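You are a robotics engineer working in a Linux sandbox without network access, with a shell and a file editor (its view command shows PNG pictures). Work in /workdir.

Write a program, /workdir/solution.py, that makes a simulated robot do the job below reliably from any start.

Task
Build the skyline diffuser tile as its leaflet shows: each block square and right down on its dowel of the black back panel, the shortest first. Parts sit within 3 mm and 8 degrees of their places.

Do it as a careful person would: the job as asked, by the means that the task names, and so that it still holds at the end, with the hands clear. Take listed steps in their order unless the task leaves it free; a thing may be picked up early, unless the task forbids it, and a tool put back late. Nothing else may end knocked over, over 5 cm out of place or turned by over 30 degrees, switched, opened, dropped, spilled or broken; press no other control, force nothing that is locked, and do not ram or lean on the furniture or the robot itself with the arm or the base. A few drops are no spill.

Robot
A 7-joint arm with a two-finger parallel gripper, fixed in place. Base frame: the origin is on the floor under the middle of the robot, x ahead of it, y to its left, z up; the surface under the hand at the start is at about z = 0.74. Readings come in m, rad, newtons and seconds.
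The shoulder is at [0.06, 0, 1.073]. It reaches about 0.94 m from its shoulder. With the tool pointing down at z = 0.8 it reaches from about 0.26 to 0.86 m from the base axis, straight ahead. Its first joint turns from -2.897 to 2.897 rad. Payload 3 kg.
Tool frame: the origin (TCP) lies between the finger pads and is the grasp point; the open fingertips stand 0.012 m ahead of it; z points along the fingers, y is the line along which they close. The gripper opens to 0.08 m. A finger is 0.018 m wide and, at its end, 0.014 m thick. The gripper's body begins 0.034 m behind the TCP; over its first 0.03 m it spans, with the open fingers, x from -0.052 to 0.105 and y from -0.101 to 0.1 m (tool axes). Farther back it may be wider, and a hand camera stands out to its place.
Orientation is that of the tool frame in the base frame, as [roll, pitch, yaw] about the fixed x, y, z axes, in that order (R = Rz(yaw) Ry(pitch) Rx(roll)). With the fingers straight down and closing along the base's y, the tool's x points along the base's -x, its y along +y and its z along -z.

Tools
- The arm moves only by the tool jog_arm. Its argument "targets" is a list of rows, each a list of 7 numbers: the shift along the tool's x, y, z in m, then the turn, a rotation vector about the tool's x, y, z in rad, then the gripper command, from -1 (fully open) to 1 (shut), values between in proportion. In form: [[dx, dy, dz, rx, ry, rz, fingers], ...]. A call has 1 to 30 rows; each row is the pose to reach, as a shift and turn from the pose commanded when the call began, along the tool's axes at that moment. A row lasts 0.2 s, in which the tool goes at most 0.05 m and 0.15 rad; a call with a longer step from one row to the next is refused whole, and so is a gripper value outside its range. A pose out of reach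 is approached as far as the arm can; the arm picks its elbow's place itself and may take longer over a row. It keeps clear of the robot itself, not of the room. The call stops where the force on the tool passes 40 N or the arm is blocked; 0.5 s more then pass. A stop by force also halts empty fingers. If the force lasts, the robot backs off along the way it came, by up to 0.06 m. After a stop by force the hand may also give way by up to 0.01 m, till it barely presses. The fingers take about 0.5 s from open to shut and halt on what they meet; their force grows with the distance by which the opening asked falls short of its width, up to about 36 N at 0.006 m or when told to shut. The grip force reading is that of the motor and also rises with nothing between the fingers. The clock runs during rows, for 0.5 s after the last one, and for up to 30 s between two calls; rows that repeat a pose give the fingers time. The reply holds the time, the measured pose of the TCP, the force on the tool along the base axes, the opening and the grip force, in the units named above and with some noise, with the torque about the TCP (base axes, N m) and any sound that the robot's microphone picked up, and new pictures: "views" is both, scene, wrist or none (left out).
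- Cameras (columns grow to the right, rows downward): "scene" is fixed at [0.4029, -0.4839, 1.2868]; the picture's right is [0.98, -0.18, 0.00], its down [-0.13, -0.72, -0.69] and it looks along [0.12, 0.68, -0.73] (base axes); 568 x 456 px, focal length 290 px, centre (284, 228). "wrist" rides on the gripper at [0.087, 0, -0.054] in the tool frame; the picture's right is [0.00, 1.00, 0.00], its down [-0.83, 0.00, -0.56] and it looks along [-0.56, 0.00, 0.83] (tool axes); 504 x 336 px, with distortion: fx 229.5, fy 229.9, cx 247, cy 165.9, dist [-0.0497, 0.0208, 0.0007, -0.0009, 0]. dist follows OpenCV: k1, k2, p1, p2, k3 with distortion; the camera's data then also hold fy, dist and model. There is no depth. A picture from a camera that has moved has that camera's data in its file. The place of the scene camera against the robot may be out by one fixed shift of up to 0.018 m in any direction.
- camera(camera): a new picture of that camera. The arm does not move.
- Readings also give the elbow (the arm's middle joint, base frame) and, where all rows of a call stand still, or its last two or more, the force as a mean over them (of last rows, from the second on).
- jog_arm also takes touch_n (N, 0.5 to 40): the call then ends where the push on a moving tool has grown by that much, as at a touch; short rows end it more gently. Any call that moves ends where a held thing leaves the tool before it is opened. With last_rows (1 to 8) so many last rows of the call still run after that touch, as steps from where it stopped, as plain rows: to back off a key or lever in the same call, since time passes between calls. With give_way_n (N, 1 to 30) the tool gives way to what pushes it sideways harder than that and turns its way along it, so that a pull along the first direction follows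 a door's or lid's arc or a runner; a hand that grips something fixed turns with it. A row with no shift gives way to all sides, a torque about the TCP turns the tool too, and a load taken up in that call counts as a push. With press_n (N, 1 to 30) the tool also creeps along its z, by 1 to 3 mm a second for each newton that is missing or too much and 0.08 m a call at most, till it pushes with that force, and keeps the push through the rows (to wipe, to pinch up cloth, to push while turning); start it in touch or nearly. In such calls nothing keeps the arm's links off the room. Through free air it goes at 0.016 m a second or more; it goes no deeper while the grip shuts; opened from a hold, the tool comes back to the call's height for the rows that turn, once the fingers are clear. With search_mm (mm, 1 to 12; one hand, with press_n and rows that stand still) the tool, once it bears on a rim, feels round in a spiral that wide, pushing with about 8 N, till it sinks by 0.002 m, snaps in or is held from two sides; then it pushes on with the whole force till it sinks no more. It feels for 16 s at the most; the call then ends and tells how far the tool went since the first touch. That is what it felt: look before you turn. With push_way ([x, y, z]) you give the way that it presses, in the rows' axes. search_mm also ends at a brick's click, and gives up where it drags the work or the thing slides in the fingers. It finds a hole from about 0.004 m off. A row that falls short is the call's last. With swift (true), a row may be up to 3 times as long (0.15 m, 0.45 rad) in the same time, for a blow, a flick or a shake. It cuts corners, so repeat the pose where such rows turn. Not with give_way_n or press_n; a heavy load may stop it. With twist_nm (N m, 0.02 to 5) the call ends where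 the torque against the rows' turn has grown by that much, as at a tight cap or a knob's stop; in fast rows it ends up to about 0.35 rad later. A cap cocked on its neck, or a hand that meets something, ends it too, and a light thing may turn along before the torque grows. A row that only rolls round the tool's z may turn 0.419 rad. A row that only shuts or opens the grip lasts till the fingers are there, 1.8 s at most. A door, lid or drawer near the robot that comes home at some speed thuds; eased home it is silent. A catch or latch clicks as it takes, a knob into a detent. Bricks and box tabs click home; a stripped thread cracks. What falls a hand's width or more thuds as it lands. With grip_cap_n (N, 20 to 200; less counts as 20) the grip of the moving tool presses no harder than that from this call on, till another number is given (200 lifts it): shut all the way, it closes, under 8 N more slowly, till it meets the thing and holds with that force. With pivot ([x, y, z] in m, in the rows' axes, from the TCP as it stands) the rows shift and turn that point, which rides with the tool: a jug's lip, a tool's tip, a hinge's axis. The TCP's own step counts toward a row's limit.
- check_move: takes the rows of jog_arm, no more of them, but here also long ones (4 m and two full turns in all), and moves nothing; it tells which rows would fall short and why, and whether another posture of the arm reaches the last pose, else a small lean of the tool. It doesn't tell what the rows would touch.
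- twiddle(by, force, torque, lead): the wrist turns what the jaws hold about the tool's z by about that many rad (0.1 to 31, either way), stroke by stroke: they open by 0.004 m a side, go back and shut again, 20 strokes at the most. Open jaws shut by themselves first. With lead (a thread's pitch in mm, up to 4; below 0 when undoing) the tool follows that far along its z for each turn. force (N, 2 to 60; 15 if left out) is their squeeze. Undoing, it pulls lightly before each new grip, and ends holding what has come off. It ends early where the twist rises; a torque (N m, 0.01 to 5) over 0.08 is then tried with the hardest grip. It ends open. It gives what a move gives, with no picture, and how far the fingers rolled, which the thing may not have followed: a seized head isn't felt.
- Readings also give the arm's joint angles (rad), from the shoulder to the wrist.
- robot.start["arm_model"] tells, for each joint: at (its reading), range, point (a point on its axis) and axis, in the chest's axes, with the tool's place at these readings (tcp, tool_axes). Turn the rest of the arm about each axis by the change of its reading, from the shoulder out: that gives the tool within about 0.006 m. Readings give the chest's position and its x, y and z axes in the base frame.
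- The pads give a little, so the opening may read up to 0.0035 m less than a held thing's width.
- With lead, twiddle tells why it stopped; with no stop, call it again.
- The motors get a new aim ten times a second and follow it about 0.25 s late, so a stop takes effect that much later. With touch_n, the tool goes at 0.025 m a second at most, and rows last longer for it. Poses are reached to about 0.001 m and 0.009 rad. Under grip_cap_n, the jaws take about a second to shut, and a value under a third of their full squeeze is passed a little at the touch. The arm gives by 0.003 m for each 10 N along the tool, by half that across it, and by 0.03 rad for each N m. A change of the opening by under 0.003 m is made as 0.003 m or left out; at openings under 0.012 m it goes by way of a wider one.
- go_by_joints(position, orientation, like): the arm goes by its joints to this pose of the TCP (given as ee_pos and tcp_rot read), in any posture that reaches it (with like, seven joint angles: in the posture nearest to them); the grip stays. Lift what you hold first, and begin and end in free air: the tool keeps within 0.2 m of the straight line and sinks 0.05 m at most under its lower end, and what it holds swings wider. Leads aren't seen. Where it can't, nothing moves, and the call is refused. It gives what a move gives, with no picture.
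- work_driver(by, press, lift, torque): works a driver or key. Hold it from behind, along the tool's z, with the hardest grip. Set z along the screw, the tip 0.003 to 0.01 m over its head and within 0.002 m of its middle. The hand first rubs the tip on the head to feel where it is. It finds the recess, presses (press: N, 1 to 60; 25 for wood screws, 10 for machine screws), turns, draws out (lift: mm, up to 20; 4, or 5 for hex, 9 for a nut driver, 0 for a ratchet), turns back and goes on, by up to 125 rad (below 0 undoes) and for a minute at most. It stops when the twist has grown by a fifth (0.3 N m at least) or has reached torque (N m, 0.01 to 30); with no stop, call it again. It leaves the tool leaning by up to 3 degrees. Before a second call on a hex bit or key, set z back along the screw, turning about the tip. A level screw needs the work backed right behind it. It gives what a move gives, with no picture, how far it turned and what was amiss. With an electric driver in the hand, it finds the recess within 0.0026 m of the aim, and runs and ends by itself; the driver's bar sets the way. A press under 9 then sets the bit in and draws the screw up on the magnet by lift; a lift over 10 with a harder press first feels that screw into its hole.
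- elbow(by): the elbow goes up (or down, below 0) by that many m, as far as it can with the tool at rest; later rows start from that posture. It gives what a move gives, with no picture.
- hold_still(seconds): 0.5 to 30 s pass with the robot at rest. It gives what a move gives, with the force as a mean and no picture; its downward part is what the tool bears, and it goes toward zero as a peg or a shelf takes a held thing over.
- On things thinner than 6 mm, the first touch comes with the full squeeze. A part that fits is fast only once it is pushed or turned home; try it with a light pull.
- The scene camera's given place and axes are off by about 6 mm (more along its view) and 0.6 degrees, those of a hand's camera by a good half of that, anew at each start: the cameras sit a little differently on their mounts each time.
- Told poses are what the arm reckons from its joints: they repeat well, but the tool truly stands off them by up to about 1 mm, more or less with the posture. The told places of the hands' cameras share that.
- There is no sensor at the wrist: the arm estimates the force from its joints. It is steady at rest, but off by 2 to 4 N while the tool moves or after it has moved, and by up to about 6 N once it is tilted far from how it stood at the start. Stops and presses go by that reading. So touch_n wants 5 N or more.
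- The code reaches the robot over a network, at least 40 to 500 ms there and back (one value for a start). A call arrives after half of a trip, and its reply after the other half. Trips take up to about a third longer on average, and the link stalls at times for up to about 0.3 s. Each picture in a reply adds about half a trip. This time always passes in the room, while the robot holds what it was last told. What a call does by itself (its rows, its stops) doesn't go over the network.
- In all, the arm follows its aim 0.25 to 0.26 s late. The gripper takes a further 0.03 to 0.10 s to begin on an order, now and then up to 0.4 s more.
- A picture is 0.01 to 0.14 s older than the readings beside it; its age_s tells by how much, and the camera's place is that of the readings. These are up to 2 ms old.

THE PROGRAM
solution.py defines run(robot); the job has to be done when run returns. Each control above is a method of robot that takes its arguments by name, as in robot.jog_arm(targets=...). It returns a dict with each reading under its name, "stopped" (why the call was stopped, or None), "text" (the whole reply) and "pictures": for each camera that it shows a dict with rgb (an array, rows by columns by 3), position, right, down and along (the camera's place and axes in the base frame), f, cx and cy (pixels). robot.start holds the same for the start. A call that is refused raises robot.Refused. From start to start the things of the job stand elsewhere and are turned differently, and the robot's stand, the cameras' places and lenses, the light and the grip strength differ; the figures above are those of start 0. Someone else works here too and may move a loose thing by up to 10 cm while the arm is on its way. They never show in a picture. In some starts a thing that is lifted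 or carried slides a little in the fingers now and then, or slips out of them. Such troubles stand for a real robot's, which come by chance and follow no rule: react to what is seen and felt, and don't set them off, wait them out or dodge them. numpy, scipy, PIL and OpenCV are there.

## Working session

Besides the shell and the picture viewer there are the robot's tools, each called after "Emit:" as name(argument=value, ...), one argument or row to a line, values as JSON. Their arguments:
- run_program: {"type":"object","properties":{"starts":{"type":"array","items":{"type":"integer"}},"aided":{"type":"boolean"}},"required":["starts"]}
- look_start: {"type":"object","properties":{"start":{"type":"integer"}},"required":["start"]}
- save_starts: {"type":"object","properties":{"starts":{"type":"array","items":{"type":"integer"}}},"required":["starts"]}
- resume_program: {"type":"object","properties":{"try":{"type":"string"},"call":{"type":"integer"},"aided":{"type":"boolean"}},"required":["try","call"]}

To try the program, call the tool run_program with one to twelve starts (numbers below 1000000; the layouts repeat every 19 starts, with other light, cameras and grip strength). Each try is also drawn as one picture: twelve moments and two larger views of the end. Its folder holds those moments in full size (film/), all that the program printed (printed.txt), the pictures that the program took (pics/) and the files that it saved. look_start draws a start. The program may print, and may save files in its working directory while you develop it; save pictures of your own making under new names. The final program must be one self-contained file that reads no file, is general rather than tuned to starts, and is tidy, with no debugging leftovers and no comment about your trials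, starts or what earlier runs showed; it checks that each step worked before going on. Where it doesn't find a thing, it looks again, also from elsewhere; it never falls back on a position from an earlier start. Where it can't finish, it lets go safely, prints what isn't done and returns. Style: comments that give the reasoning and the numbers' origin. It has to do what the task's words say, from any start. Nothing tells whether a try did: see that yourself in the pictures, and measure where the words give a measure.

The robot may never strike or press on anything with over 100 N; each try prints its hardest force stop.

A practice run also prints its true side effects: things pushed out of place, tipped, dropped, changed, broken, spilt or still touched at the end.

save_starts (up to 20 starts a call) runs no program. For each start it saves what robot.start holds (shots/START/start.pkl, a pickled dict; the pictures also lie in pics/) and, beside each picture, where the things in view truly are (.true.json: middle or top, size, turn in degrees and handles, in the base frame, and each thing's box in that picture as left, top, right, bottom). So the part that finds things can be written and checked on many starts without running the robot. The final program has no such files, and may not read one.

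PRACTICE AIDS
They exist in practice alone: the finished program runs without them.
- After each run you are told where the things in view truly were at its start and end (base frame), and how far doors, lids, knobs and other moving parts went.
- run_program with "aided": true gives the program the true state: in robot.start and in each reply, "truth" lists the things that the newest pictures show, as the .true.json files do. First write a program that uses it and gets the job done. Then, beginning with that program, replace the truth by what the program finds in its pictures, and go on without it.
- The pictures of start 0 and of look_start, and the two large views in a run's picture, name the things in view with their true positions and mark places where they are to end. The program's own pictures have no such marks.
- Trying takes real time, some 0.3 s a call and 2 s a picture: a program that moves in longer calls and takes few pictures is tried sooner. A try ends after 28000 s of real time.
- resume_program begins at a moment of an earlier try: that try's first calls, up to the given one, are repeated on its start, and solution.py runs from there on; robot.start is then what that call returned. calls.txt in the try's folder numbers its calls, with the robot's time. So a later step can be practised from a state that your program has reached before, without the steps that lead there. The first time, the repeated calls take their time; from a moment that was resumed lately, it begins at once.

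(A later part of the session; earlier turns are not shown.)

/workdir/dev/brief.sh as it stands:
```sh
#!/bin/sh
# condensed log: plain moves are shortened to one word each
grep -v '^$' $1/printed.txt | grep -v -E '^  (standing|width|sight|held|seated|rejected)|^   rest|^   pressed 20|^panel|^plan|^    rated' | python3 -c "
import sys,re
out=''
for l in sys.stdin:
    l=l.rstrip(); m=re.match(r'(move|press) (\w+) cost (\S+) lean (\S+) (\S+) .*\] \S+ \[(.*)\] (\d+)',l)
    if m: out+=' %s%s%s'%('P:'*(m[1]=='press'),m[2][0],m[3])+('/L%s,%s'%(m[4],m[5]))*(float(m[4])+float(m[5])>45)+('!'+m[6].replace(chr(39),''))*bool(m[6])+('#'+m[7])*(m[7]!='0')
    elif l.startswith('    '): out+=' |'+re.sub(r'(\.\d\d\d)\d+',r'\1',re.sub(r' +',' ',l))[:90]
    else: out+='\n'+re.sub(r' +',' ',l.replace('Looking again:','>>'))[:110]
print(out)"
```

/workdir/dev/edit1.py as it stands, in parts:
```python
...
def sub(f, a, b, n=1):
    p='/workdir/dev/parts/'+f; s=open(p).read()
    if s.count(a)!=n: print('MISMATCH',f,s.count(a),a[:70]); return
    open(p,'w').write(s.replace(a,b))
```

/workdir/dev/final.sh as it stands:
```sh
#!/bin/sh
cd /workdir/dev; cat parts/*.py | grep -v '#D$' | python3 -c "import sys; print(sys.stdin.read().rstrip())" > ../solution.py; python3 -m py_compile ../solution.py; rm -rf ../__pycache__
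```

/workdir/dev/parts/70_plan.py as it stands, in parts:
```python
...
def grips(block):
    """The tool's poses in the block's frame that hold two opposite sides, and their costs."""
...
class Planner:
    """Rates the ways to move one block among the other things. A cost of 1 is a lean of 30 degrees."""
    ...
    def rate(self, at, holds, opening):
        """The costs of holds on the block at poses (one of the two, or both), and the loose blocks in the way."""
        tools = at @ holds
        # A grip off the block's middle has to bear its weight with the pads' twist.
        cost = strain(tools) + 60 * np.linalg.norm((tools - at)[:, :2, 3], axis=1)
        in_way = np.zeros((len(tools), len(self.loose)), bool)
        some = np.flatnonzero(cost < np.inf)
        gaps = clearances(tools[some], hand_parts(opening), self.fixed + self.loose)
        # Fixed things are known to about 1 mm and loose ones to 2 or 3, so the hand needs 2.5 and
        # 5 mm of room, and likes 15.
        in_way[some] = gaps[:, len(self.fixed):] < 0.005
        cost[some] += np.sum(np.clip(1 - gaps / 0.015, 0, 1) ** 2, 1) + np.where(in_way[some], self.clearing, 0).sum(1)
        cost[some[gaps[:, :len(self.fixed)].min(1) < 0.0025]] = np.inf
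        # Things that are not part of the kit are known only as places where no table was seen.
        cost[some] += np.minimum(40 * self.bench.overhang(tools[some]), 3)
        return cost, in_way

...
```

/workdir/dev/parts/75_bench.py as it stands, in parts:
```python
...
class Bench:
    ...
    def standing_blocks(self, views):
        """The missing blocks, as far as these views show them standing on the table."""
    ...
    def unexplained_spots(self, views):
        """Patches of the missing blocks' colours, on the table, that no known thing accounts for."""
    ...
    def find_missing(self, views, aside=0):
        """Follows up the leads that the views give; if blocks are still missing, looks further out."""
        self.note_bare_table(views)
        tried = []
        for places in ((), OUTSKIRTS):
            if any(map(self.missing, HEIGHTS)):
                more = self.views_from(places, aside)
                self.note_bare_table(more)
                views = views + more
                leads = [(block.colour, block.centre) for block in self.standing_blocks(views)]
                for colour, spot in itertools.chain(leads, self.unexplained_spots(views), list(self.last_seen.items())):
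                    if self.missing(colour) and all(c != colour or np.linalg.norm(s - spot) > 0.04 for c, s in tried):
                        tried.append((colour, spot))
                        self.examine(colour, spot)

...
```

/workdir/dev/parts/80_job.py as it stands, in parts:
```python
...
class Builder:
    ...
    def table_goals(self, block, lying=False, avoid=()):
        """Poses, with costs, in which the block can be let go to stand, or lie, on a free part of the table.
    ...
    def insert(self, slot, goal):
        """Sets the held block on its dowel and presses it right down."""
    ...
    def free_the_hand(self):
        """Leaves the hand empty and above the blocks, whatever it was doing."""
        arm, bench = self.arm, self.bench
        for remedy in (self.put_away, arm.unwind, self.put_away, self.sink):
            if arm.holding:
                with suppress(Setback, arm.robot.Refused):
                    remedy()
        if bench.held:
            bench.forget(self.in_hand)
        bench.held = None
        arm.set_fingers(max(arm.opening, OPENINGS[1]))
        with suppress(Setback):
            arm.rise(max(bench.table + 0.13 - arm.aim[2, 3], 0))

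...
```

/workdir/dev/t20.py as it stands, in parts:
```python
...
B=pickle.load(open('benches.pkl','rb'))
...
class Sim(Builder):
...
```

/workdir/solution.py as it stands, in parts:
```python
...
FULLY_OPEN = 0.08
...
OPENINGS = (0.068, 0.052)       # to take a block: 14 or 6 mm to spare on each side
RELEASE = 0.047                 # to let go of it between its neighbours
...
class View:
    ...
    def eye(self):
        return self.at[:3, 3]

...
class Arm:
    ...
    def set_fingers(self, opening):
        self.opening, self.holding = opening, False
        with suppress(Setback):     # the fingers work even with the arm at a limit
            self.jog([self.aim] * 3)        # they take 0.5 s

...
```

```bash
cd /workdir/dev; ./final.sh; wc -l ../solution.py; awk 'length>118{print FILENAME":"FNR": "length}' ../solution.py; grep -n "print(" ../solution.py; python3 - <<'E'
import ast,re,collections
s=open('/workdir/solution.py').read(); t=ast.parse(s)
names=collections.Counter(re.findall(r'[A-Za-z_]\w*',re.sub(r'#.*','',s)))
for n in ast.walk(t):
    if isinstance(n,(ast.FunctionDef,ast.ClassDef)) and names[n.name]<2: print('unused def',n.name)
    if isinstance(n,ast.FunctionDef):
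        used={x.id for x in ast.walk(n) if isinstance(x,ast.Name) and isinstance(x.ctx,ast.Load)}
        st={x.id for x in ast.walk(n) if isinstance(x,ast.Name) and isinstance(x.ctx,ast.Store)}|{a.arg for a in n.args.args}
        u=st-used-{'_','self'}
        if u: print(n.name,u)
for n in t.body:
    if isinstance(n,ast.Assign) and names[n.targets[0].id]<2: print('unused',n.targets[0].id)
E
cat parts/80_job.py | grep -v '#D$' | sed -n 1,330p
```

```text
1972 ../solution.py
../solution.py:1129: 119
../solution.py:1465: 120
1942:                print(f"Looking again: {setback}.")
1953:            print("Not done: no block has been placed.")
1957:                print(f"Not done: the {colour} block is missing from {place}.")
1959:                print(f"Not done: the {colour} block in {place} may not be square and right down.")
1960:        print(f"{len(bench.placed)} of {len(SLOTS)} blocks are on their dowels.")
1969:        print(f"Stopping: {reason}.")
# ------------------------------------------------------------------------------ the job

class Builder:
    """Takes the blocks and sets them on their dowels."""

    def __init__(self, robot):
        self.arm = Arm(robot)
        self.bench = Bench(self.arm)
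        self.tried = []             # the tool's poses at both ends of the move in hand
        self.failed = []            # the same, of moves that went wrong
        self.dead_ends = []         # places where no grip could take a block
        self.repairs = dict.fromkeys(SLOTS, 0)

    # --- Choosing

    def plan(self, tasks, pinned=()):
        """The move to make now: for the first of the tasks that can be done, or to make room for that one.

        pinned: loose blocks that have to be worked round, as they wait for this move or cannot be shifted.
        """
        for task in tasks:
            stuck = list(pinned)
            while len(stuck) < 4 and (move := self.choose(task, stuck)):
                if not move.in_way:
                    return move
                # The tallest block in the way is set aside first, clear of the hand and the wrist.
                block = max(move.in_way, key=lambda other: other.top)
                avoid = [apply(tool, (0, 0, -back)) for tool in move.ends for back in (0, 0.08, 0.16)]
                if first := self.plan(self.ways_to_shift(block, avoid), stuck + [move.block]):
                    return first
                stuck.append(block)
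        return None

    def choose(self, task, pinned):
        """The cheapest move for the task that the arm can make."""
        moves = [move for block in task.blocks for move in Planner(self.bench, block, task.slot, pinned).moves(task)]
        moves = sorted(moves, key=lambda move: move.cost)[:1500]
        for move in moves:      # what went wrong before is tried another way, if there is one
            for tool, other in itertools.product(move.ends, self.failed):
                move.cost += 2 * np.all(abs(difference(tool, other)) < [0.02] * 3 + [0.25] * 3)
        moves.sort(key=lambda move: move.cost)
        # The costs know the arm's reach only roughly, so the robot is asked; 40 questions at most.
        for _ in range(40):
            if not moves:
                break
            move = moves.pop(0)
            take, put = move.ends
            above, held = shifted(take, UP * APPROACH), move.block.moved_to(np.linalg.inv(move.grip))
            if self.arm.can_reach(above, take, *([put] if task.pressing else self.bench.route(take, put, held))):
                return move
            end = int(self.arm.can_reach(above, take))      # which end is at fault
            moves = [other for other in moves if abs(other.ends[end] - move.ends[end]).max() > 0.005]
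        return None

    def place_costs(self, block, places, avoid=()):
        """Of places on the table for the block: they should be bare, roomy and well within reach."""
        bench = self.bench
        room = np.min([box.distance(places) for box in bench.fixed()[1:] + bench.loose if box is not block]
                      + [np.linalg.norm((places - point)[:, :2], axis=1) - 0.075 for point in avoid], axis=0)
        bare = bench.is_bare(places[:, None] + lattice(*[np.linspace(-0.1, 0.1, 11)] * 2, [0])).mean(1)
        reach = np.linalg.norm((places - SHOULDER)[:, :2], axis=1)
        # The hand spans 0.1 m each way; the arm is nimblest from 0.4 to 0.65 m out.
        cost = 30 * np.maximum(0.13 - room, 0) + 20 * (1 - bare) + 20 * np.maximum(abs(reach - 0.525) - 0.125, 0)
        return cost, room

    def free_places(self, block, avoid=()):
        """A few free places on the table, with their costs; not far from the block, but off the points to avoid."""
        places = self.bench.whole_grid[::10, ::10].reshape(-1, 3)
        footprint = lattice(*[np.linspace(-0.06, 0.06, 9)] * 2, [0])        # of the open fingers, any way round
        places = places[self.bench.is_bare(places[:, None] + footprint).all(1)]
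        cost, room = self.place_costs(block, places, avoid)
        cost += 3 * np.linalg.norm(places - block.centre, axis=1)
        chosen = []
        for k in np.argsort(cost):
            if room[k] > 0.06 and all(np.linalg.norm(places[k] - other) > 0.08 for other, _ in chosen):
                chosen.append((places[k], cost[k]))
        return chosen[:4]

    def table_goals(self, block, lying=False, avoid=()):
        """Poses, with costs, in which the block can be let go to stand, or lie, on a free part of the table.

        A quarter turn is about all that the hand can give it so close to the table. So a fallen block may
        also be set on an edge, two fifths of the way to its tipping point, and do the rest by itself.
        """
        tipping = np.arctan2(SIDE, block.size[2])
        rest, spare = (np.pi / 2, np.pi / 2 - tipping) if lying else (0, tipping)
        shorts = [0] if self.bench.stands(block) else [0, 0.4 * spare]
        rests = [(pose(axes=turn([0, rest + short, 0])) @ quarter, 1.5 * (short > 0))
                 for short in shorts for quarter in QUARTER_TURNS]
        rests = [(shifted(at, UP * block.moved_to(at).top), extra) for at, extra in rests]
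        sites = [(pose(place, turn((azimuth(place) + yaw) * UP)), cost)
                 for place, cost in self.free_places(block, avoid) for yaw in np.arange(8) * np.pi / 4]
        if lying:       # it is laid where it is easy to stand up next
            later = Planner(self.bench, block).costs_to_stand_up([site @ rests[0][0] for site, _ in sites])
            sites = [(site, cost + more) for (site, cost), more in zip(sites, later)]
        return [(site @ at, cost + extra) for site, cost in sites for at, extra in rests]

    def drag_goals(self, block, avoid):
        """Poses, with costs, to which the block can be slid."""
        bench = self.bench
        pulls = 0.07 * compass(12)      # enough to make room for a finger and for the hand's lean
        costs, _ = self.place_costs(block, (block.centre + pulls) * (1, 1, 0) + UP * bench.table, avoid)
        others = [box for box in bench.fixed()[1:] + bench.loose if box is not block]
        goals = []
        for pull, cost in zip(pulls, costs):
            passed = np.array([pose(share * pull) for share in (0.3, 0.6, 1)])
            blocked = clearances(passed, [block], others).min(1) < -0.002       # it may touch something now
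            again = sum(np.linalg.norm(block.centre + pull - place) < 0.05 for place in self.dead_ends)
            goals.append((shifted(block.at, pull), cost + 3 * blocked.sum() + 4 * again))
        return goals

    def ways_to_shift(self, block, avoid=()):
        """Tasks that stand a block on a free part of the table, or lead up to that; the most direct first."""
        yield Task(self.carry, [block], self.table_goals(block, False, avoid))
        if not self.bench.stands(block):        # one upside down, or hemmed in, is first laid elsewhere
            yield Task(self.carry, [block], self.table_goals(block, True, [*avoid, block.centre]))
        yield Task(self.drag, [block], self.drag_goals(block, avoid), pressing=True)

    def ways_to_fill(self, slot, blocks):
        """Tasks that set one of the blocks into the slot; or, if no one grip suits both ends, shift it first."""
        seated = self.bench.panel.seated(slot, blocks[0].colour)
        yield Task(self.fill, blocks, [(seated.at @ quarter, 0) for quarter in QUARTER_TURNS], slot)
        for block in blocks:
            yield from self.ways_to_shift(block)

    def way_to_mend(self, slot):
        """The task of turning a block square on its dowel; or, if it is square, of pressing it down."""
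        block = self.bench.placed[slot]
        turned = wrap(heading(block.axes[:, 0]) - self.bench.panel.yaw, np.pi / 2)
        goals = [(nudged(block.at, np.r_[0, 0, 0, -turned * UP]), 0)]
        if abs(turned) > SQUARE:
            return Task(self.square_up, [block], goals, slot)
        return Task(self.press_down, [block], goals, slot, pressing=True)

    # --- Taking

    def sight(self, block):
        """Measures the block that the hand is going for; someone may have moved it meanwhile."""
        bench = self.bench
        views = [self.arm.look()]
        leeway = [0.003, 0.003, 0, 0, 0, 0.05]      # it stays on what it rests on
        fitted, share = fit_block(views, bench.screens(views, block), block, leeway, (6, 4, 2, 1.5))
        if share < 0.35:        # the bare table offers an edge by chance at a fifth of the points
            bench.forget(block)
            raise Setback(f"the {block.colour} block is not where it was")
        block.at = fitted.at
        if any(bench.is_gone(views, other) for other in bench.loose
               if other is not block and other.distance(block.centre) < 0.2):
            raise Setback("a block near the hand has been moved")

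    def take(self, move):
        """Goes down round the block in two steps, with a look before each, and grips it."""
        arm, bench, block = self.arm, self.bench, move.block
        take, _ = move.ends
        out = unit(UP - take[:3, 1] * take[2, 1])       # upwards, but along the pads
        over = block.top - take[2, 3] + FINGERTIP + 0.015       # the fingertips 15 mm over its top
        arm.set_fingers(move.opening)
        bench.travel(shifted(take, out * over + UP * (APPROACH - over)))
        for height in (over, 0):
            self.sight(block)
            target = shifted(block.at @ move.grip, out * height)
            arm.glide(pose(arm.tool[:3, 3], target[:3, :3]))
            if not arm.feel(target[:3, 3] - arm.tool[:3, 3], step=0.04):
                raise Setback("the hand touched something on its way down")
        self.sight(block)
        arm.set_fingers(0)
        bench.forget(block)
        # The pads give, so the opening reads up to 3.5 mm less than the block's width.
        if not SIDE - 0.005 < arm.reply["width"] < SIDE + 0.002:
            raise Setback(f"the fingers did not close on the {block.colour} block")
        arm.holding = True
        # The pads centre the block and square it up; along them it stays where it was seen.
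        planned, seen = np.linalg.inv(move.grip), np.linalg.inv(arm.tool) @ block.at
        bench.held = block.moved_to(nudged(planned, difference(planned, seen) * (1, 0, 1, 0, 1, 0)))

    @property
    def in_hand(self):
        """The held block, with its pose in the base frame."""
        return self.bench.held.moved_to(self.arm.tool @ self.bench.held.at)

    def measure_held(self):
        """Finds how the block sits in the hand now."""
        fitted = fit_held(self.arm.look(), self.in_hand)
        self.bench.held = fitted.moved_to(np.linalg.inv(self.arm.tool) @ fitted.at)

    # --- Setting down

    def tool_for(self, at):
        """The tool's pose that brings the held block to a pose."""
        return at @ np.linalg.inv(self.bench.held.at)

    def hand_fits(self, goal, slot=None):
        """Whether the hand has room to bring the block to the goal, as it sits in the fingers now."""
        obstacles = self.bench.fixed(but=slot) + self.bench.loose
        return clearances(self.tool_for(goal)[None], hand_parts(RELEASE), obstacles).min() > 0

    def foot_height(self):
        """Of the held block's lower face, over the panel."""
        block = self.in_hand
        return apply(block.at, -UP * block.size[2] / 2)[2] - self.bench.panel.top

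    def stages(self, slot, margin):
        """(height, sideways offset) at which to pass each neighbour's top, and then the dowel's.

        The gaps are only 1 mm. So the block keeps away from the neighbour whose top comes next;
        along those that it has passed already it can slide.
        """
        bench = self.bench
        towards = {}
        for other, block in bench.placed.items():
            step = np.array([other[0] - slot[0], slot[1] - other[1], 0])
            if abs(step).max() == 1:
                towards[block.size[2]] = towards.get(block.size[2], 0) + step
        return [(height, -margin * bench.panel.at[:3, :3] @ np.sign(towards[height]))
                for height in sorted(towards, reverse=True)] + [(DOWEL[2], np.zeros(3))]

    def lower(self, slot, goal, aside, margin):
        """Lowers the block past its neighbours and onto its dowel, until it meets something."""
        arm = self.arm
        stages = self.stages(slot, margin)
        height, offset = stages[0]
        for above in (0.02, 0.013, 0.006):
            # Joint friction differs with the direction, so the aim is corrected on the way down.
            at = offset + aside + UP * (height + above)
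            arm.glide(self.tool_for(shifted(goal, at)))
        for height, offset in stages:
            path = np.array([offset + aside + UP * (height + above) for above in (0.004, -0.005)])
            # The arm is springy: a block can be held up by 3 mm before the force tells.
            if not arm.feel(path - at) or self.foot_height() > path[-1, 2] + 0.003:
                return
            at = path[-1]
        arm.feel(-at - UP * 0.012)      # aimed below the panel, so that it ends at a touch

    def press_home(self, height):
        """Presses harder and harder until height() says that the block is down: dowels may be tight."""
        for force in (20, 30, 38):      # the robot stops by itself at 40
            self.arm.feel(-UP * (max(height(), 0) + 0.025), force)      # the arm gives 3 mm for each 10 N
            if height() < SEATED:
                return True
        return False

    def insert(self, slot, goal):
        """Sets the held block on its dowel and presses it right down."""
        arm, bench = self.arm, self.bench
        hover = self.stages(slot, 0)[0][0] + 0.025
        bench.travel(self.tool_for(shifted(goal, UP * hover)))
        # The hole's chamfer catches the dowel from about 3 mm off; further tries ring that area.
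        for attempt, aside in enumerate(np.r_[np.zeros((2, 3)), 0.0025 * compass(6)]):
            self.measure_held()
            if not self.hand_fits(goal, slot):
                raise Setback("the block has slid too far in the fingers")
            self.lower(slot, goal, aside, 0.003 if attempt else 0.0015)     # a wider berth after a miss
            if self.foot_height() < DOWEL[2] - 0.004:       # higher up it stands on the dowel's tip
                self.press_home(self.foot_height)
                if self.foot_height() < DOWEL[2] / 2:
                    return
            arm.rise(max(hover - self.foot_height(), 0))
        raise Setback("the block does not go onto its dowel")

    def let_go(self):
        """Opens the fingers and lifts them off the block."""
        self.bench.held = None
        self.arm.set_fingers(RELEASE)
        self.arm.rise(0.06)

    def sink(self):
        """Lowers the held block onto what is below. If it pivots between the pads, no touch may be felt."""
        self.arm.feel(-UP * (self.in_hand.corners[:, 2].min() - self.bench.table + 0.012))

    def set_down(self, goal):
        """Sets the held block on the table."""
        self.bench.travel(self.tool_for(shifted(goal, UP * 0.03)))
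        self.measure_held()
        if self.hand_fits(goal):
            self.arm.glide(self.tool_for(shifted(goal, UP * 0.012)))
        self.sink()
        block = self.in_hand
        self.let_go()
        self.find_again(block)

    def put_away(self):
        """Sets the held block on the table as its grip allows: standing, lying, or else just as it hangs."""
        arm, bench, block = self.arm, self.bench, self.in_hand
        lowest = np.r_[block.centre[:2], block.corners[:, 2].min()]
        goals = (self.table_goals(block) + [(at, cost + 3) for at, cost in self.table_goals(block, lying=True)]
                 + [(shifted(block.at, place - lowest), cost + 6) for place, cost in self.free_places(block)])
        poses, costs = np.array([at for at, _ in goals]).reshape(-1, 4, 4), [cost for _, cost in goals]
        rated, in_way = Planner(bench, block).rate(poses, np.linalg.inv(bench.held.at), RELEASE)
        for k in [k for k in np.argsort(rated + costs) if rated[k] < np.inf and not in_way[k].any()][:20]:
            if arm.can_reach(*bench.route(arm.aim, self.tool_for(poses[k]), bench.held)):
                return self.set_down(poses[k])

    def find_again(self, block):
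        """Checks how a block has come to rest after it was let go."""
        missing = self.bench.missing(block.colour)
        self.bench.examine(block.colour, block.centre)
        if self.bench.missing(block.colour) >= missing:
            raise Setback(f"the {block.colour} block is not seen where it was left")

    def check_placed(self, slot):
        """Checks from close by how a block sits on its dowel."""
        seen = self.bench.measure_placed([self.arm.look()], slot)
        if seen is False:
            raise Setback("the block is not seen on its dowel")
        if seen and self.bench.misfit(slot, self.bench.placed[slot])[1] < SEATED:
            self.bench.down.add(slot)

    # --- The actions

    def fill(self, move):
        """Sets a block into its slot."""
        slot = move.task.slot
        self.take(move)
        self.insert(slot, move.goal)
        self.bench.placed[slot] = self.bench.panel.seated(slot, move.block.colour)
        self.let_go()
        self.check_placed(slot)

    def carry(self, move):
        """Brings a block to another place on the table."""
        self.take(move)
        self.set_down(move.goal)

    def square_up(self, move):
        """Turns a block on its dowel."""
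        self.take(move)
        with suppress(Setback):     # the picture will tell how far it has turned
            self.arm.glide(self.tool_for(move.goal))
        self.let_go()
        self.check_placed(move.task.slot)
```

```bash
cd /workdir/dev; sed -n '1129p;1465p' ../solution.py; cat > /tmp/e10.py <<'E'
import sys,re; sys.path.insert(0,'/workdir/dev')
from edit1 import sub
sub('80_job.py','''        arm.set_fingers(max(arm.opening, OPENINGS[1]))
''','''        if arm.opening == 0:        # open by 6 mm a side from whatever the fingers have met
            arm.set_fingers(float(np.clip(arm.reply["width"] + 0.012, OPENINGS[1], FULLY_OPEN)))
''')
sub('70_plan.py','''            cost[some] +=''','''            cost[some] +=''',0)
sub('70_plan.py','''        cost[some] += np.sum(np.clip(1 - gaps / 0.015, 0, 1) ** 2, 1) + np.where(in_way[some], self.clearing, 0).sum(1)
''','''        cost[some] += np.sum(np.clip(1 - gaps / 0.015, 0, 1) ** 2, 1)
        cost += np.where(in_way, self.clearing, 0).sum(1)
''')
sub('75_bench.py','''                leads = [(block.colour, block.centre) for block in self.standing_blocks(views)]
                for colour, spot in itertools.chain(leads, self.unexplained_spots(views), list(self.last_seen.items())):
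''','''                standing = [(block.colour, block.centre) for block in self.standing_blocks(views)]
                remembered = list(self.last_seen.items())
                for colour, spot in itertools.chain(standing, self.unexplained_spots(views), remembered):
''')
E
python3 /tmp/e10.py; cat > /tmp/t.py <<'E'
import sys; sys.path.insert(0,'/workdir/dev')
from t20 import *
s=Sim(B[7]); b=s.bench
blk=b.loose[0]
r,w=Planner(b,blk).rate(np.zeros((0,4,4)),np.eye(4),RELEASE); sys.stdout.write(str((r+[],w.shape))+'\n')
b.loose=[blk]; r,w=Planner(b,blk).rate(blk.at,grips(blk)[0],RELEASE); sys.stdout.write(str((r.min(),w.shape))+'\n')
b.bare=b.bare*0; sys.stdout.write(str((s.table_goals(blk),s.table_goals(blk,True)))+'\n')
E
python3 /tmp/t.py; ./build.sh; ./final.sh; awk 'length>118{print FILENAME":"FNR": "length}' ../solution.py; ./build.sh
```

```text
        cost[some] += np.sum(np.clip(1 - gaps / 0.015, 0, 1) ** 2, 1) + np.where(in_way[some], self.clearing, 0).sum(1)
                for colour, spot in itertools.chain(leads, self.unexplained_spots(views), list(self.last_seen.items())):
(array([], dtype=float64), (0, 9))
(np.float64(0.03031956842261232), (1520, 0))
([], [])
```

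Emit:
run_program(
  starts=[2000,2001,2002,2003,2004,2005,2006,2007,2008,2009,2010,2011],
)

```text
start 2000: the program ran to its end; ended at 460 s after 306 calls; force stops 0; side effects: none; picture: runs/024_start2000/film.png
truly, at the start (base frame, m): white diffuser block middle [0.552, 0.223, 0.754], turned -110.0 degrees; white diffuser block middle [0.313, -0.107, 0.754], turned -100.0 degrees; orange diffuser block middle [0.475, -0.304, 0.762], turned 123.0 degrees; orange diffuser block middle [0.402, 0.087, 0.762], turned -73.0 degrees; teal diffuser block middle [0.612, 0.144, 0.769], turned -85.0 degrees; teal diffuser block middle [0.466, -0.187, 0.769], turned -54.0 degrees; grey diffuser block middle [0.665, -0.211, 0.777], turned 17.0 degrees; grey diffuser block middle [0.334, 0.187, 0.777], turned 100.0 degrees; brown diffuser block middle [0.573, -0.223, 0.784], turned 64.0 degrees; brown diffuser block middle [0.437, 0.17, 0.784], turned 123.0 degrees
truly, at the end (base frame, m): white diffuser block middle [0.519, 0.067, 0.766], turned -90.0 degrees; white diffuser block middle [0.561, -0.015, 0.766], turned 180.0 degrees; orange diffuser block middle [0.519, 0.026, 0.774], turned 179.0 degrees; orange diffuser block middle [0.561, -0.056, 0.774], turned -90.0 degrees; teal diffuser block middle [0.52, -0.056, 0.781], turned -90.0 degrees; teal diffuser block middle [0.56, 0.067, 0.781], turned 0.0 degrees; grey diffuser block middle [0.52, -0.015, 0.789], turned -92.0 degrees; grey diffuser block middle [0.561, -0.097, 0.789], turned 0.0 degrees; brown diffuser block middle [0.519, -0.097, 0.796], turned 90.0 degrees; brown diffuser block middle [0.56, 0.026, 0.796], turned 180.0 degrees; diffuser leaflet middle [0.853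, 0.052, 0.873], turned -90.0 degrees

start 2001: the program ran to its end; ended at 424 s after 285 calls; force stops 0; side effects: none; picture: runs/024_start2001/film.png
truly, at the start (base frame, m): white diffuser block middle [0.332, 0.657, 0.754], turned -55.0 degrees; white diffuser block middle [0.436, 0.331, 0.754], turned 3.0 degrees; orange diffuser block middle [0.58, 0.199, 0.762], turned -100.0 degrees; orange diffuser block middle [0.287, 0.478, 0.762], turned -25.0 degrees; teal diffuser block middle [0.447, 0.646, 0.769], turned -48.0 degrees; teal diffuser block middle [0.301, 0.344, 0.769], turned -58.0 degrees; grey diffuser block middle [0.619, 0.35, 0.777], turned -99.0 degrees; grey diffuser block middle [0.242, 0.399, 0.777], turned 97.0 degrees; brown diffuser block middle [0.638, 0.438, 0.784], turned 121.0 degrees; brown diffuser block middle [0.192, 0.521, 0.784], turned -101.0 degrees; red scrap tray middle [0.626, 0.053, 0.752], turned -45.0 degrees
truly, at the end (base frame, m): white diffuser block middle [0.355, 0.52, 0.766], turned -45.0 degrees; white diffuser block middle [0.443, 0.492, 0.766], turned -45.0 degrees; orange diffuser block middle [0.385, 0.491, 0.774], turned -45.0 degrees; orange diffuser block middle [0.472, 0.463, 0.774], turned -45.0 degrees; teal diffuser block middle [0.442, 0.433, 0.781], turned -45.0 degrees; teal diffuser block middle [0.384, 0.549, 0.781], turned -45.0 degrees; grey diffuser block middle [0.414, 0.463, 0.789], turned -45.0 degrees; grey diffuser block middle [0.501, 0.434, 0.789], turned -135.0 degrees; brown diffuser block middle [0.472, 0.404, 0.796], turned 135.0 degrees; brown diffuser block middle [0.413, 0.521, 0.796], turned -45.0 degrees; diffuser leaflet middle [0.69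, 0.657, 0.873], turned -45.0 degrees

start 2002: the program ran to its end; ended at 684 s after 387 calls; force stops 0; side effects: none; picture: runs/024_start2002/film.png
truly, at the start (base frame, m): white diffuser block middle [0.361, 0.801, 0.754], turned -63.0 degrees; white diffuser block middle [0.378, 0.438, 0.754], turned 113.0 degrees; orange diffuser block middle [0.521, 0.343, 0.762], turned -7.0 degrees; orange diffuser block middle [0.293, 0.469, 0.762], turned -31.0 degrees; teal diffuser block middle [0.357, 0.692, 0.769], turned 129.0 degrees; teal diffuser block middle [0.374, 0.329, 0.769], turned 44.0 degrees; grey diffuser block middle [0.65, 0.297, 0.777], turned 18.0 degrees; grey diffuser block middle [0.16, 0.483, 0.777], turned -152.0 degrees; brown diffuser block middle [0.566, 0.493, 0.784], turned -33.0 degrees; brown diffuser block middle [0.256, 0.579, 0.784], turned 46.0 degrees
truly, at the end (base frame, m): white diffuser block middle [0.442, 0.563, 0.766], turned -45.0 degrees; white diffuser block middle [0.355, 0.591, 0.766], turned -136.0 degrees; orange diffuser block middle [0.471, 0.535, 0.774], turned -45.0 degrees; orange diffuser block middle [0.384, 0.562, 0.774], turned -45.0 degrees; teal diffuser block middle [0.442, 0.504, 0.781], turned 135.0 degrees; teal diffuser block middle [0.384, 0.62, 0.781], turned 45.0 degrees; grey diffuser block middle [0.413, 0.533, 0.789], turned 135.0 degrees; grey diffuser block middle [0.5, 0.505, 0.789], turned -135.0 degrees; brown diffuser block middle [0.413, 0.591, 0.796], turned -45.0 degrees; brown diffuser block middle [0.47, 0.476, 0.796], turned 45.0 degrees; diffuser leaflet middle [0.625, 0.647, 0.873], turned -42.0 degrees

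start 2003: the program ran to its end; ended at 521 s after 332 calls; force stops 0; side effects: none; picture: runs/024_start2003/film.png
truly, at the start (base frame, m): white diffuser block middle [0.479, 0.269, 0.754], turned -62.0 degrees; white diffuser block middle [0.336, 0.098, 0.754], turned -110.0 degrees; orange diffuser block middle [0.501, -0.217, 0.762], turned 4.0 degrees; orange diffuser block middle [0.422, 0.09, 0.762], turned -39.0 degrees; teal diffuser block middle [0.666, 0.177, 0.769], turned 37.0 degrees; teal diffuser block middle [0.446, -0.126, 0.769], turned -109.0 degrees; grey diffuser block middle [0.592, -0.145, 0.777], turned -90.0 degrees; grey diffuser block middle [0.327, 0.192, 0.777], turned 60.0 degrees; brown diffuser block middle [0.657, -0.017, 0.784], turned -43.0 degrees; brown diffuser block middle [0.458, 0.19, 0.784], turned 109.0 degrees
truly, at the end (base frame, m): white diffuser block middle [0.52, 0.116, 0.766], turned -180.0 degrees; white diffuser block middle [0.561, 0.035, 0.766], turned -1.0 degrees; orange diffuser block middle [0.519, 0.075, 0.774], turned 90.0 degrees; orange diffuser block middle [0.56, -0.006, 0.774], turned -90.0 degrees; teal diffuser block middle [0.561, 0.118, 0.781], turned -90.0 degrees; teal diffuser block middle [0.52, -0.006, 0.781], turned -90.0 degrees; grey diffuser block middle [0.519, 0.034, 0.789], turned 0.0 degrees; grey diffuser block middle [0.56, -0.047, 0.789], turned -180.0 degrees; brown diffuser block middle [0.56, 0.076, 0.796], turned 0.0 degrees; brown diffuser block middle [0.519, -0.047, 0.796], turned 90.0 degrees; diffuser leaflet middle [0.817, -0.021, 0.873], turned -93.0 degrees

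start 2004: the program ran to its end; ended at 525 s after 322 calls; force stops 0; side effects: none; picture: runs/024_start2004/film.png
truly, at the start (base frame, m): white diffuser block middle [0.242, 0.727, 0.754], turned 57.0 degrees; white diffuser block middle [0.315, 0.44, 0.754], turned -40.0 degrees; orange diffuser block middle [0.536, 0.313, 0.762], turned 46.0 degrees; orange diffuser block middle [0.26, 0.404, 0.762], turned 132.0 degrees; teal diffuser block middle [0.327, 0.766, 0.769], turned -59.0 degrees; teal diffuser block middle [0.322, 0.356, 0.769], turned -35.0 degrees; grey diffuser block middle [0.579, 0.246, 0.777], turned -117.0 degrees; grey diffuser block middle [0.175, 0.567, 0.777], turned -71.0 degrees; brown diffuser block middle [0.533, 0.524, 0.784], turned 58.0 degrees; brown diffuser block middle [0.213, 0.643, 0.784], turned 141.0 degrees; red scrap tray middle [0.555, 0.124, 0.752], turned -45.0 degrees; microphone capsule middle [0.732, 0.244, 0.753], turned -45.0 degrees; microphone sleeve middle [0.788, 0.187, 0.77], turned -45.0 degrees
truly, at the end (base frame, m): white diffuser block middle [0.373, 0.563, 0.766], turned -45.0 degrees; white diffuser block middle [0.285, 0.591, 0.766], turned -135.0 degrees; orange diffuser block middle [0.314, 0.562, 0.774], turned -136.0 degrees; orange diffuser block middle [0.401, 0.533, 0.774], turned 135.0 degrees; teal diffuser block middle [0.314, 0.62, 0.781], turned 44.0 degrees; teal diffuser block middle [0.372, 0.504, 0.781], turned -45.0 degrees; grey diffuser block middle [0.429, 0.504, 0.789], turned -135.0 degrees; grey diffuser block middle [0.343, 0.533, 0.789], turned -45.0 degrees; brown diffuser block middle [0.4, 0.475, 0.796], turned 45.0 degrees; brown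 diffuser block middle [0.342, 0.591, 0.796], turned 135.0 degrees; diffuser leaflet middle [0.531, 0.821, 0.873], turned -45.0 degrees

start 2005: the program ran to its end; ended at 592 s after 336 calls; force stops 0; side effects: none; picture: runs/024_start2005/film.png
truly, at the start (base frame, m): white diffuser block middle [0.581, 0.232, 0.754], turned -102.0 degrees; white diffuser block middle [0.408, -0.008, 0.754], turned -71.0 degrees; orange diffuser block middle [0.563, -0.212, 0.762], turned -80.0 degrees; orange diffuser block middle [0.427, 0.065, 0.762], turned 53.0 degrees; teal diffuser block middle [0.683, 0.232, 0.769], turned -114.0 degrees; teal diffuser block middle [0.486, -0.17, 0.769], turned -21.0 degrees; grey diffuser block middle [0.644, -0.221, 0.777], turned 44.0 degrees; grey diffuser block middle [0.342, 0.107, 0.777], turned -180.0 degrees; brown diffuser block middle [0.69, 0.016, 0.784], turned -87.0 degrees; brown diffuser block middle [0.457, 0.267, 0.784], turned 30.0 degrees; snake plant middle [0.44, 0.49, 0.8], turned 180.0 degrees
truly, at the end (base frame, m): white diffuser block middle [0.561, 0.034, 0.766], turned -90.0 degrees; white diffuser block middle [0.519, 0.116, 0.766], turned -90.0 degrees; orange diffuser block middle [0.561, -0.007, 0.774], turned 0.0 degrees; orange diffuser block middle [0.519, 0.075, 0.774], turned 180.0 degrees; teal diffuser block middle [0.56, 0.116, 0.781], turned -90.0 degrees; teal diffuser block middle [0.519, -0.007, 0.781], turned 0.0 degrees; grey diffuser block middle [0.519, 0.034, 0.789], turned 89.0 degrees; grey diffuser block middle [0.56, -0.047, 0.789], turned 180.0 degrees; brown diffuser block middle [0.519, -0.047, 0.796], turned -90.0 degrees; brown diffuser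 block middle [0.56, 0.075, 0.796], turned -90.0 degrees; diffuser leaflet middle [0.839, -0.044, 0.873], turned -91.0 degrees

start 2006: the program ran to its end; ended at 508 s after 331 calls; force stops 0; side effects: none; picture: runs/024_start2006/film.png
truly, at the start (base frame, m): white diffuser block middle [0.508, 0.321, 0.754], turned -117.0 degrees; white diffuser block middle [0.362, 0.115, 0.754], turned -135.0 degrees; orange diffuser block middle [0.528, -0.057, 0.762], turned 34.0 degrees; orange diffuser block middle [0.366, 0.242, 0.762], turned 40.0 degrees; teal diffuser block middle [0.661, 0.224, 0.769], turned 5.0 degrees; teal diffuser block middle [0.413, 0.035, 0.769], turned 115.0 degrees; grey diffuser block middle [0.648, -0.007, 0.777], turned 153.0 degrees; grey diffuser block middle [0.361, 0.335, 0.777], turned -111.0 degrees; brown diffuser block middle [0.632, -0.079, 0.784], turned 132.0 degrees; brown diffuser block middle [0.445, 0.246, 0.784], turned 94.0 degrees
truly, at the end (base frame, m): white diffuser block middle [0.561, 0.135, 0.766], turned 90.0 degrees; white diffuser block middle [0.52, 0.217, 0.766], turned 90.0 degrees; orange diffuser block middle [0.519, 0.175, 0.774], turned 90.0 degrees; orange diffuser block middle [0.561, 0.093, 0.774], turned -89.0 degrees; teal diffuser block middle [0.56, 0.217, 0.781], turned 0.0 degrees; teal diffuser block middle [0.519, 0.094, 0.781], turned 90.0 degrees; grey diffuser block middle [0.52, 0.135, 0.789], turned -180.0 degrees; grey diffuser block middle [0.561, 0.052, 0.789], turned 0.0 degrees; brown diffuser block middle [0.56, 0.176, 0.796], turned 180.0 degrees; brown diffuser block middle [0.519, 0.053, 0.796], turned 90.0 degrees; diffuser leaflet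 middle [0.856, 0.116, 0.873], turned -90.0 degrees

start 2007: the program ran to its end; ended at 1046 s after 599 calls; force stops 5, the hardest at 57 N; side effects: mic sleeve was pushed out of place; mic leaflet was pushed out of place; picture: runs/024_start2007/film.png
truly, at the start (base frame, m): white diffuser block middle [0.582, 0.291, 0.754], turned 153.0 degrees; white diffuser block middle [0.415, 0.07, 0.754], turned -95.0 degrees; orange diffuser block middle [0.549, -0.189, 0.762], turned 178.0 degrees; orange diffuser block middle [0.434, 0.152, 0.762], turned -118.0 degrees; teal diffuser block middle [0.67, 0.243, 0.769], turned -75.0 degrees; teal diffuser block middle [0.339, -0.083, 0.769], turned -147.0 degrees; grey diffuser block middle [0.545, -0.314, 0.777], turned -40.0 degrees; grey diffuser block middle [0.32, 0.191, 0.777], turned -57.0 degrees; brown diffuser block middle [0.692, -0.122, 0.784], turned 14.0 degrees; brown diffuser block middle [0.506, 0.217, 0.784], turned 43.0 degrees; diffuser leaflet middle [0.856, 0.0, 0.873], turned -92.0 degrees
truly, at the end (base frame, m): white diffuser block middle [0.561, 0.034, 0.766], turned -90.0 degrees; white diffuser block middle [0.52, 0.117, 0.766], turned -90.0 degrees; orange diffuser block middle [0.52, 0.075, 0.774], turned 0.0 degrees; orange diffuser block middle [0.561, -0.007, 0.774], turned 0.0 degrees; teal diffuser block middle [0.519, -0.006, 0.781], turned 180.0 degrees; teal diffuser block middle [0.561, 0.117, 0.781], turned 180.0 degrees; grey diffuser block middle [0.52, 0.034, 0.789], turned 90.0 degrees; grey diffuser block middle [0.561, -0.047, 0.789], turned -90.0 degrees; brown diffuser block middle [0.692, -0.122, 0.784], turned 14.0 degrees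; brown diffuser block middle [0.519, -0.047, 0.796], turned 0.0 degrees

start 2008: the program ran to its end; ended at 691 s after 419 calls; force stops 0; side effects: none; picture: runs/024_start2008/film.png
truly, at the start (base frame, m): white diffuser block middle [0.195, 0.724, 0.754], turned -38.0 degrees; white diffuser block middle [0.315, 0.403, 0.754], turned 71.0 degrees; orange diffuser block middle [0.609, 0.348, 0.762], turned -30.0 degrees; orange diffuser block middle [0.247, 0.511, 0.762], turned 55.0 degrees; teal diffuser block middle [0.302, 0.722, 0.769], turned 1.0 degrees; teal diffuser block middle [0.374, 0.328, 0.769], turned 21.0 degrees; grey diffuser block middle [0.616, 0.48, 0.777], turned -141.0 degrees; grey diffuser block middle [0.165, 0.492, 0.777], turned 37.0 degrees; brown diffuser block middle [0.538, 0.515, 0.784], turned 148.0 degrees; brown diffuser block middle [0.119, 0.579, 0.784], turned -77.0 degrees; red scrap tray middle [0.555, 0.124, 0.752], turned -45.0 degrees
truly, at the end (base frame, m): white diffuser block middle [0.372, 0.563, 0.766], turned -44.0 degrees; white diffuser block middle [0.285, 0.591, 0.766], turned 135.0 degrees; orange diffuser block middle [0.313, 0.563, 0.774], turned 45.0 degrees; orange diffuser block middle [0.4, 0.533, 0.774], turned -135.0 degrees; teal diffuser block middle [0.313, 0.62, 0.781], turned -45.0 degrees; teal diffuser block middle [0.371, 0.505, 0.781], turned -45.0 degrees; grey diffuser block middle [0.429, 0.505, 0.789], turned 135.0 degrees; grey diffuser block middle [0.343, 0.534, 0.789], turned -45.0 degrees; brown diffuser block middle [0.401, 0.475, 0.796], turned 135.0 degrees; brown diffuser block middle [0.342, 0.592, 0.796], turned -135.0 degrees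; diffuser leaflet middle [0.518, 0.791, 0.873], turned -56.0 degrees

start 2009: the program ran to its end; ended at 1268 s after 656 calls; force stops 0; side effects: none; picture: runs/024_start2009/film.png
truly, at the start (base frame, m): white diffuser block middle [0.398, 0.669, 0.754], turned 12.0 degrees; white diffuser block middle [0.341, 0.333, 0.754], turned 169.0 degrees; orange diffuser block middle [0.692, 0.285, 0.762], turned -140.0 degrees; orange diffuser block middle [0.255, 0.379, 0.762], turned -70.0 degrees; teal diffuser block middle [0.298, 0.68, 0.769], turned -179.0 degrees; teal diffuser block middle [0.43, 0.232, 0.769], turned -123.0 degrees; grey diffuser block middle [0.566, 0.378, 0.777], turned -48.0 degrees; grey diffuser block middle [0.194, 0.34, 0.777], turned -80.0 degrees; brown diffuser block middle [0.545, 0.301, 0.784], turned 106.0 degrees; brown diffuser block middle [0.183, 0.535, 0.784], turned -25.0 degrees; red scrap tray middle [0.59, 0.018, 0.752], turned -45.0 degrees
truly, at the end (base frame, m): white diffuser block middle [0.408, 0.457, 0.766], turned 135.0 degrees; white diffuser block middle [0.32, 0.485, 0.766], turned -45.0 degrees; orange diffuser block middle [0.348, 0.457, 0.774], turned -45.0 degrees; orange diffuser block middle [0.436, 0.428, 0.774], turned 45.0 degrees; teal diffuser block middle [0.349, 0.515, 0.781], turned 45.0 degrees; teal diffuser block middle [0.407, 0.399, 0.781], turned -45.0 degrees; grey diffuser block middle [0.377, 0.428, 0.789], turned 46.0 degrees; grey diffuser block middle [0.464, 0.398, 0.789], turned -135.0 degrees; brown diffuser block middle [0.435, 0.369, 0.796], turned 135.0 degrees; brown diffuser block middle [0.377, 0.485, 0.796], turned -135.0 degrees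; diffuser leaflet middle [0.653, 0.626, 0.873], turned -45.0 degrees; red scrap tray middle [0.59, 0.018, 0.752], turned -45.0 degrees

start 2010: the program ran to its end; ended at 463 s after 290 calls; force stops 0; side effects: none; picture: runs/024_start2010/film.png
truly, at the start (base frame, m): white diffuser block middle [0.147, 0.674, 0.754], turned -131.0 degrees; white diffuser block middle [0.298, 0.389, 0.754], turned -50.0 degrees; orange diffuser block middle [0.548, 0.254, 0.762], turned 1.0 degrees; orange diffuser block middle [0.209, 0.492, 0.762], turned -76.0 degrees; teal diffuser block middle [0.255, 0.751, 0.769], turned 176.0 degrees; teal diffuser block middle [0.287, 0.267, 0.769], turned -11.0 degrees; grey diffuser block middle [0.593, 0.354, 0.777], turned -14.0 degrees; grey diffuser block middle [0.11, 0.408, 0.777], turned 133.0 degrees; brown diffuser block middle [0.432, 0.329, 0.784], turned -93.0 degrees; brown diffuser block middle [0.033, 0.53, 0.784], turned -25.0 degrees
truly, at the end (base frame, m): white diffuser block middle [0.336, 0.527, 0.766], turned -46.0 degrees; white diffuser block middle [0.248, 0.556, 0.766], turned -45.0 degrees; orange diffuser block middle [0.365, 0.499, 0.774], turned -135.0 degrees; orange diffuser block middle [0.278, 0.526, 0.774], turned 45.0 degrees; teal diffuser block middle [0.278, 0.584, 0.781], turned -136.0 degrees; teal diffuser block middle [0.337, 0.469, 0.781], turned -45.0 degrees; grey diffuser block middle [0.394, 0.469, 0.789], turned -45.0 degrees; grey diffuser block middle [0.308, 0.498, 0.789], turned 44.0 degrees; brown diffuser block middle [0.365, 0.44, 0.796], turned -45.0 degrees; brown diffuser block middle [0.307, 0.555, 0.796], turned 45.0 degrees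; diffuser leaflet middle [0.505, 0.635, 0.873], turned -43.0 degrees

start 2011: the program ran to its end; ended at 417 s after 281 calls; force stops 0; side effects: none; picture: runs/024_start2011/film.png
truly, at the start (base frame, m): white diffuser block middle [0.682, 0.187, 0.754], turned -51.0 degrees; white diffuser block middle [0.375, -0.021, 0.754], turned 159.0 degrees; orange diffuser block middle [0.433, -0.273, 0.762], turned -76.0 degrees; orange diffuser block middle [0.42, -0.089, 0.762], turned 175.0 degrees; teal diffuser block middle [0.552, 0.144, 0.769], turned -173.0 degrees; teal diffuser block middle [0.46, -0.183, 0.769], turned 151.0 degrees; grey diffuser block middle [0.644, -0.255, 0.777], turned -29.0 degrees; grey diffuser block middle [0.355, 0.17, 0.777], turned 155.0 degrees; brown diffuser block middle [0.583, -0.162, 0.784], turned -135.0 degrees; brown diffuser block middle [0.473, 0.166, 0.784], turned -61.0 degrees; diffuser leaflet middle [0.823, -0.086, 0.873], turned -99.0 degrees
truly, at the end (base frame, m): white diffuser block middle [0.561, -0.014, 0.766], turned -90.0 degrees; white diffuser block middle [0.519, 0.068, 0.766], turned 0.0 degrees; orange diffuser block middle [0.519, 0.026, 0.774], turned 90.0 degrees; orange diffuser block middle [0.561, -0.055, 0.774], turned 90.0 degrees; teal diffuser block middle [0.56, 0.068, 0.781], turned -180.0 degrees; teal diffuser block middle [0.519, -0.055, 0.781], turned 180.0 degrees; grey diffuser block middle [0.561, -0.096, 0.789], turned -90.0 degrees; grey diffuser block middle [0.519, -0.015, 0.789], turned 90.0 degrees; brown diffuser block middle [0.56, 0.026, 0.796], turned -90.0 degrees; brown diffuser block middle [0.519, -0.096, 0.796], turned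 -90.0 degrees; diffuser leaflet middle [0.823, -0.086, 0.873], turned -99.0 degrees
```

```bash
cd /workdir/dev; ./brief.sh ../runs/024_start2007 | cut -c1-200 | head -50; head -22 ../runs/024_start2007/printed.txt
```

```text
 examine brown [0.264 0.259 0.76 ] 2 | tumbled 0.06
 examine brown [ 0.909 -0.245 0.76 ] 1
 examine brown [ 0.267 -0.236 0.76 ] 2 | tumbled 0.05
 examine brown [ 0.27 -0.473 0.76 ] 1
 examine brown [0.99 0.265 0.76 ] 0
 examine brown [0.774 0.025 0.76 ] 2 | tumbled 0.01
 examine brown [0.981 0.313 0.76 ] 0 w4.0
 slid? [0.1, -0.4, 10.2, 0.5, 8.6, -1.1] share 0.98 w22.2!brown b1.9
 examine brown [ 0.381 -0.246 0.784] 4 | tumbled 0.39 | holes None 0.041 | found brown [ 0.380 -0.243 0.784 ] [ 0. -0. 1.] 0.41 w6.2 o1.2 o1.5 t1.7 t2.7 g0.9 g4.0 b0.7
 examine brown [0.351 0.334 0.76 ] 2 | tumbled 0.06
 examine brown [ 0.918 -0.248 0.76 ] 1
 examine brown [0.564 0.157 0.76 ] 4 | tumbled 0.01
 examine brown [ 0.381 -0.245 0.74 ] 4 | tumbled -0.04
 examine brown [ 0.822 -0.224 0.76 ] 2 | tumbled 0.03
 examine brown [ 0.903 -0.503 0.76 ] 0
 examine brown [0.774 0.028 0.76 ] 2 | tumbled 0.04
 examine brown [0.921 0.355 0.76 ] 1
 examine brown [ 0.555 -0.503 0.76 ] 4 | tumbled 0.0
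 examine brown [ 0.381 -0.245 0.74 ] 4 | tumbled -0.03
 examine brown [ 0.903 -0.422 0.76 ] 1
 examine brown [ 0.906 -0.23 0.76 ] 1
 examine brown [ 0.846 -0.227 0.76 ] 2 | tumbled 0.03
 examine brown [ 0.906 -0.233 0.76 ] 1
 examine brown [ 0.9 -0.515 0.76 ] 1
 examine brown [0.489 0.106 0.76 ] 4 | tumbled -0.02
 examine brown [ 0.819 -0.227 0.76 ] 2 | tumbled 0.07
 examine brown [ 0.381 -0.245 0.74 ] 4 | tumbled -0.04
 examine brown [0.03 0.289 0.76 ] 0
Stopping: the next brown block cannot be found.
Not done: the brown block is missing from place 2 from the left in the back row.
9 of 10 blocks are on their dowels.
panel [0.5408 0.0348 0.7538] 0.0002 0.97
  standing orange [0.435 0.151 0.762] 0.86
  standing teal [ 0.34  -0.083  0.769] 0.85
  standing orange [ 0.549 -0.189  0.762] 0.84
  standing teal [0.672 0.243 0.769] 0.79
  standing grey [ 0.546 -0.314  0.777] 0.75
  standing white [0.416 0.07  0.754] 0.7
  standing white [0.583 0.291 0.754] 0.66
  standing brown [0.507 0.217 0.784] 0.63
  standing grey [0.321 0.191 0.777] 0.47
plan white orange grey teal brown teal brown white orange grey leaflets 1 blocks 9
  examine brown [0.264 0.259 0.76 ] 2
    rated [0.01, 0.05, 0.02, 0.01, 0.01, 0.02, 0.03, 0.01]
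    tumbled 0.06
  examine brown [ 0.909 -0.245  0.76 ] 1
  examine brown [ 0.267 -0.236  0.76 ] 2
    rated [0.01, 0.02, 0.01, 0.03, 0.01, 0.03, 0.02, 0.02]
    tumbled 0.05
  examine brown [ 0.27  -0.473  0.76 ] 1
  examine brown [0.99  0.265 0.76 ] 0
  examine brown [0.774 0.025 0.76 ] 2
    rated [0.02, 0.02, 0.02, 0.03, 0.0, 0.0, 0.01, 0.01]
```

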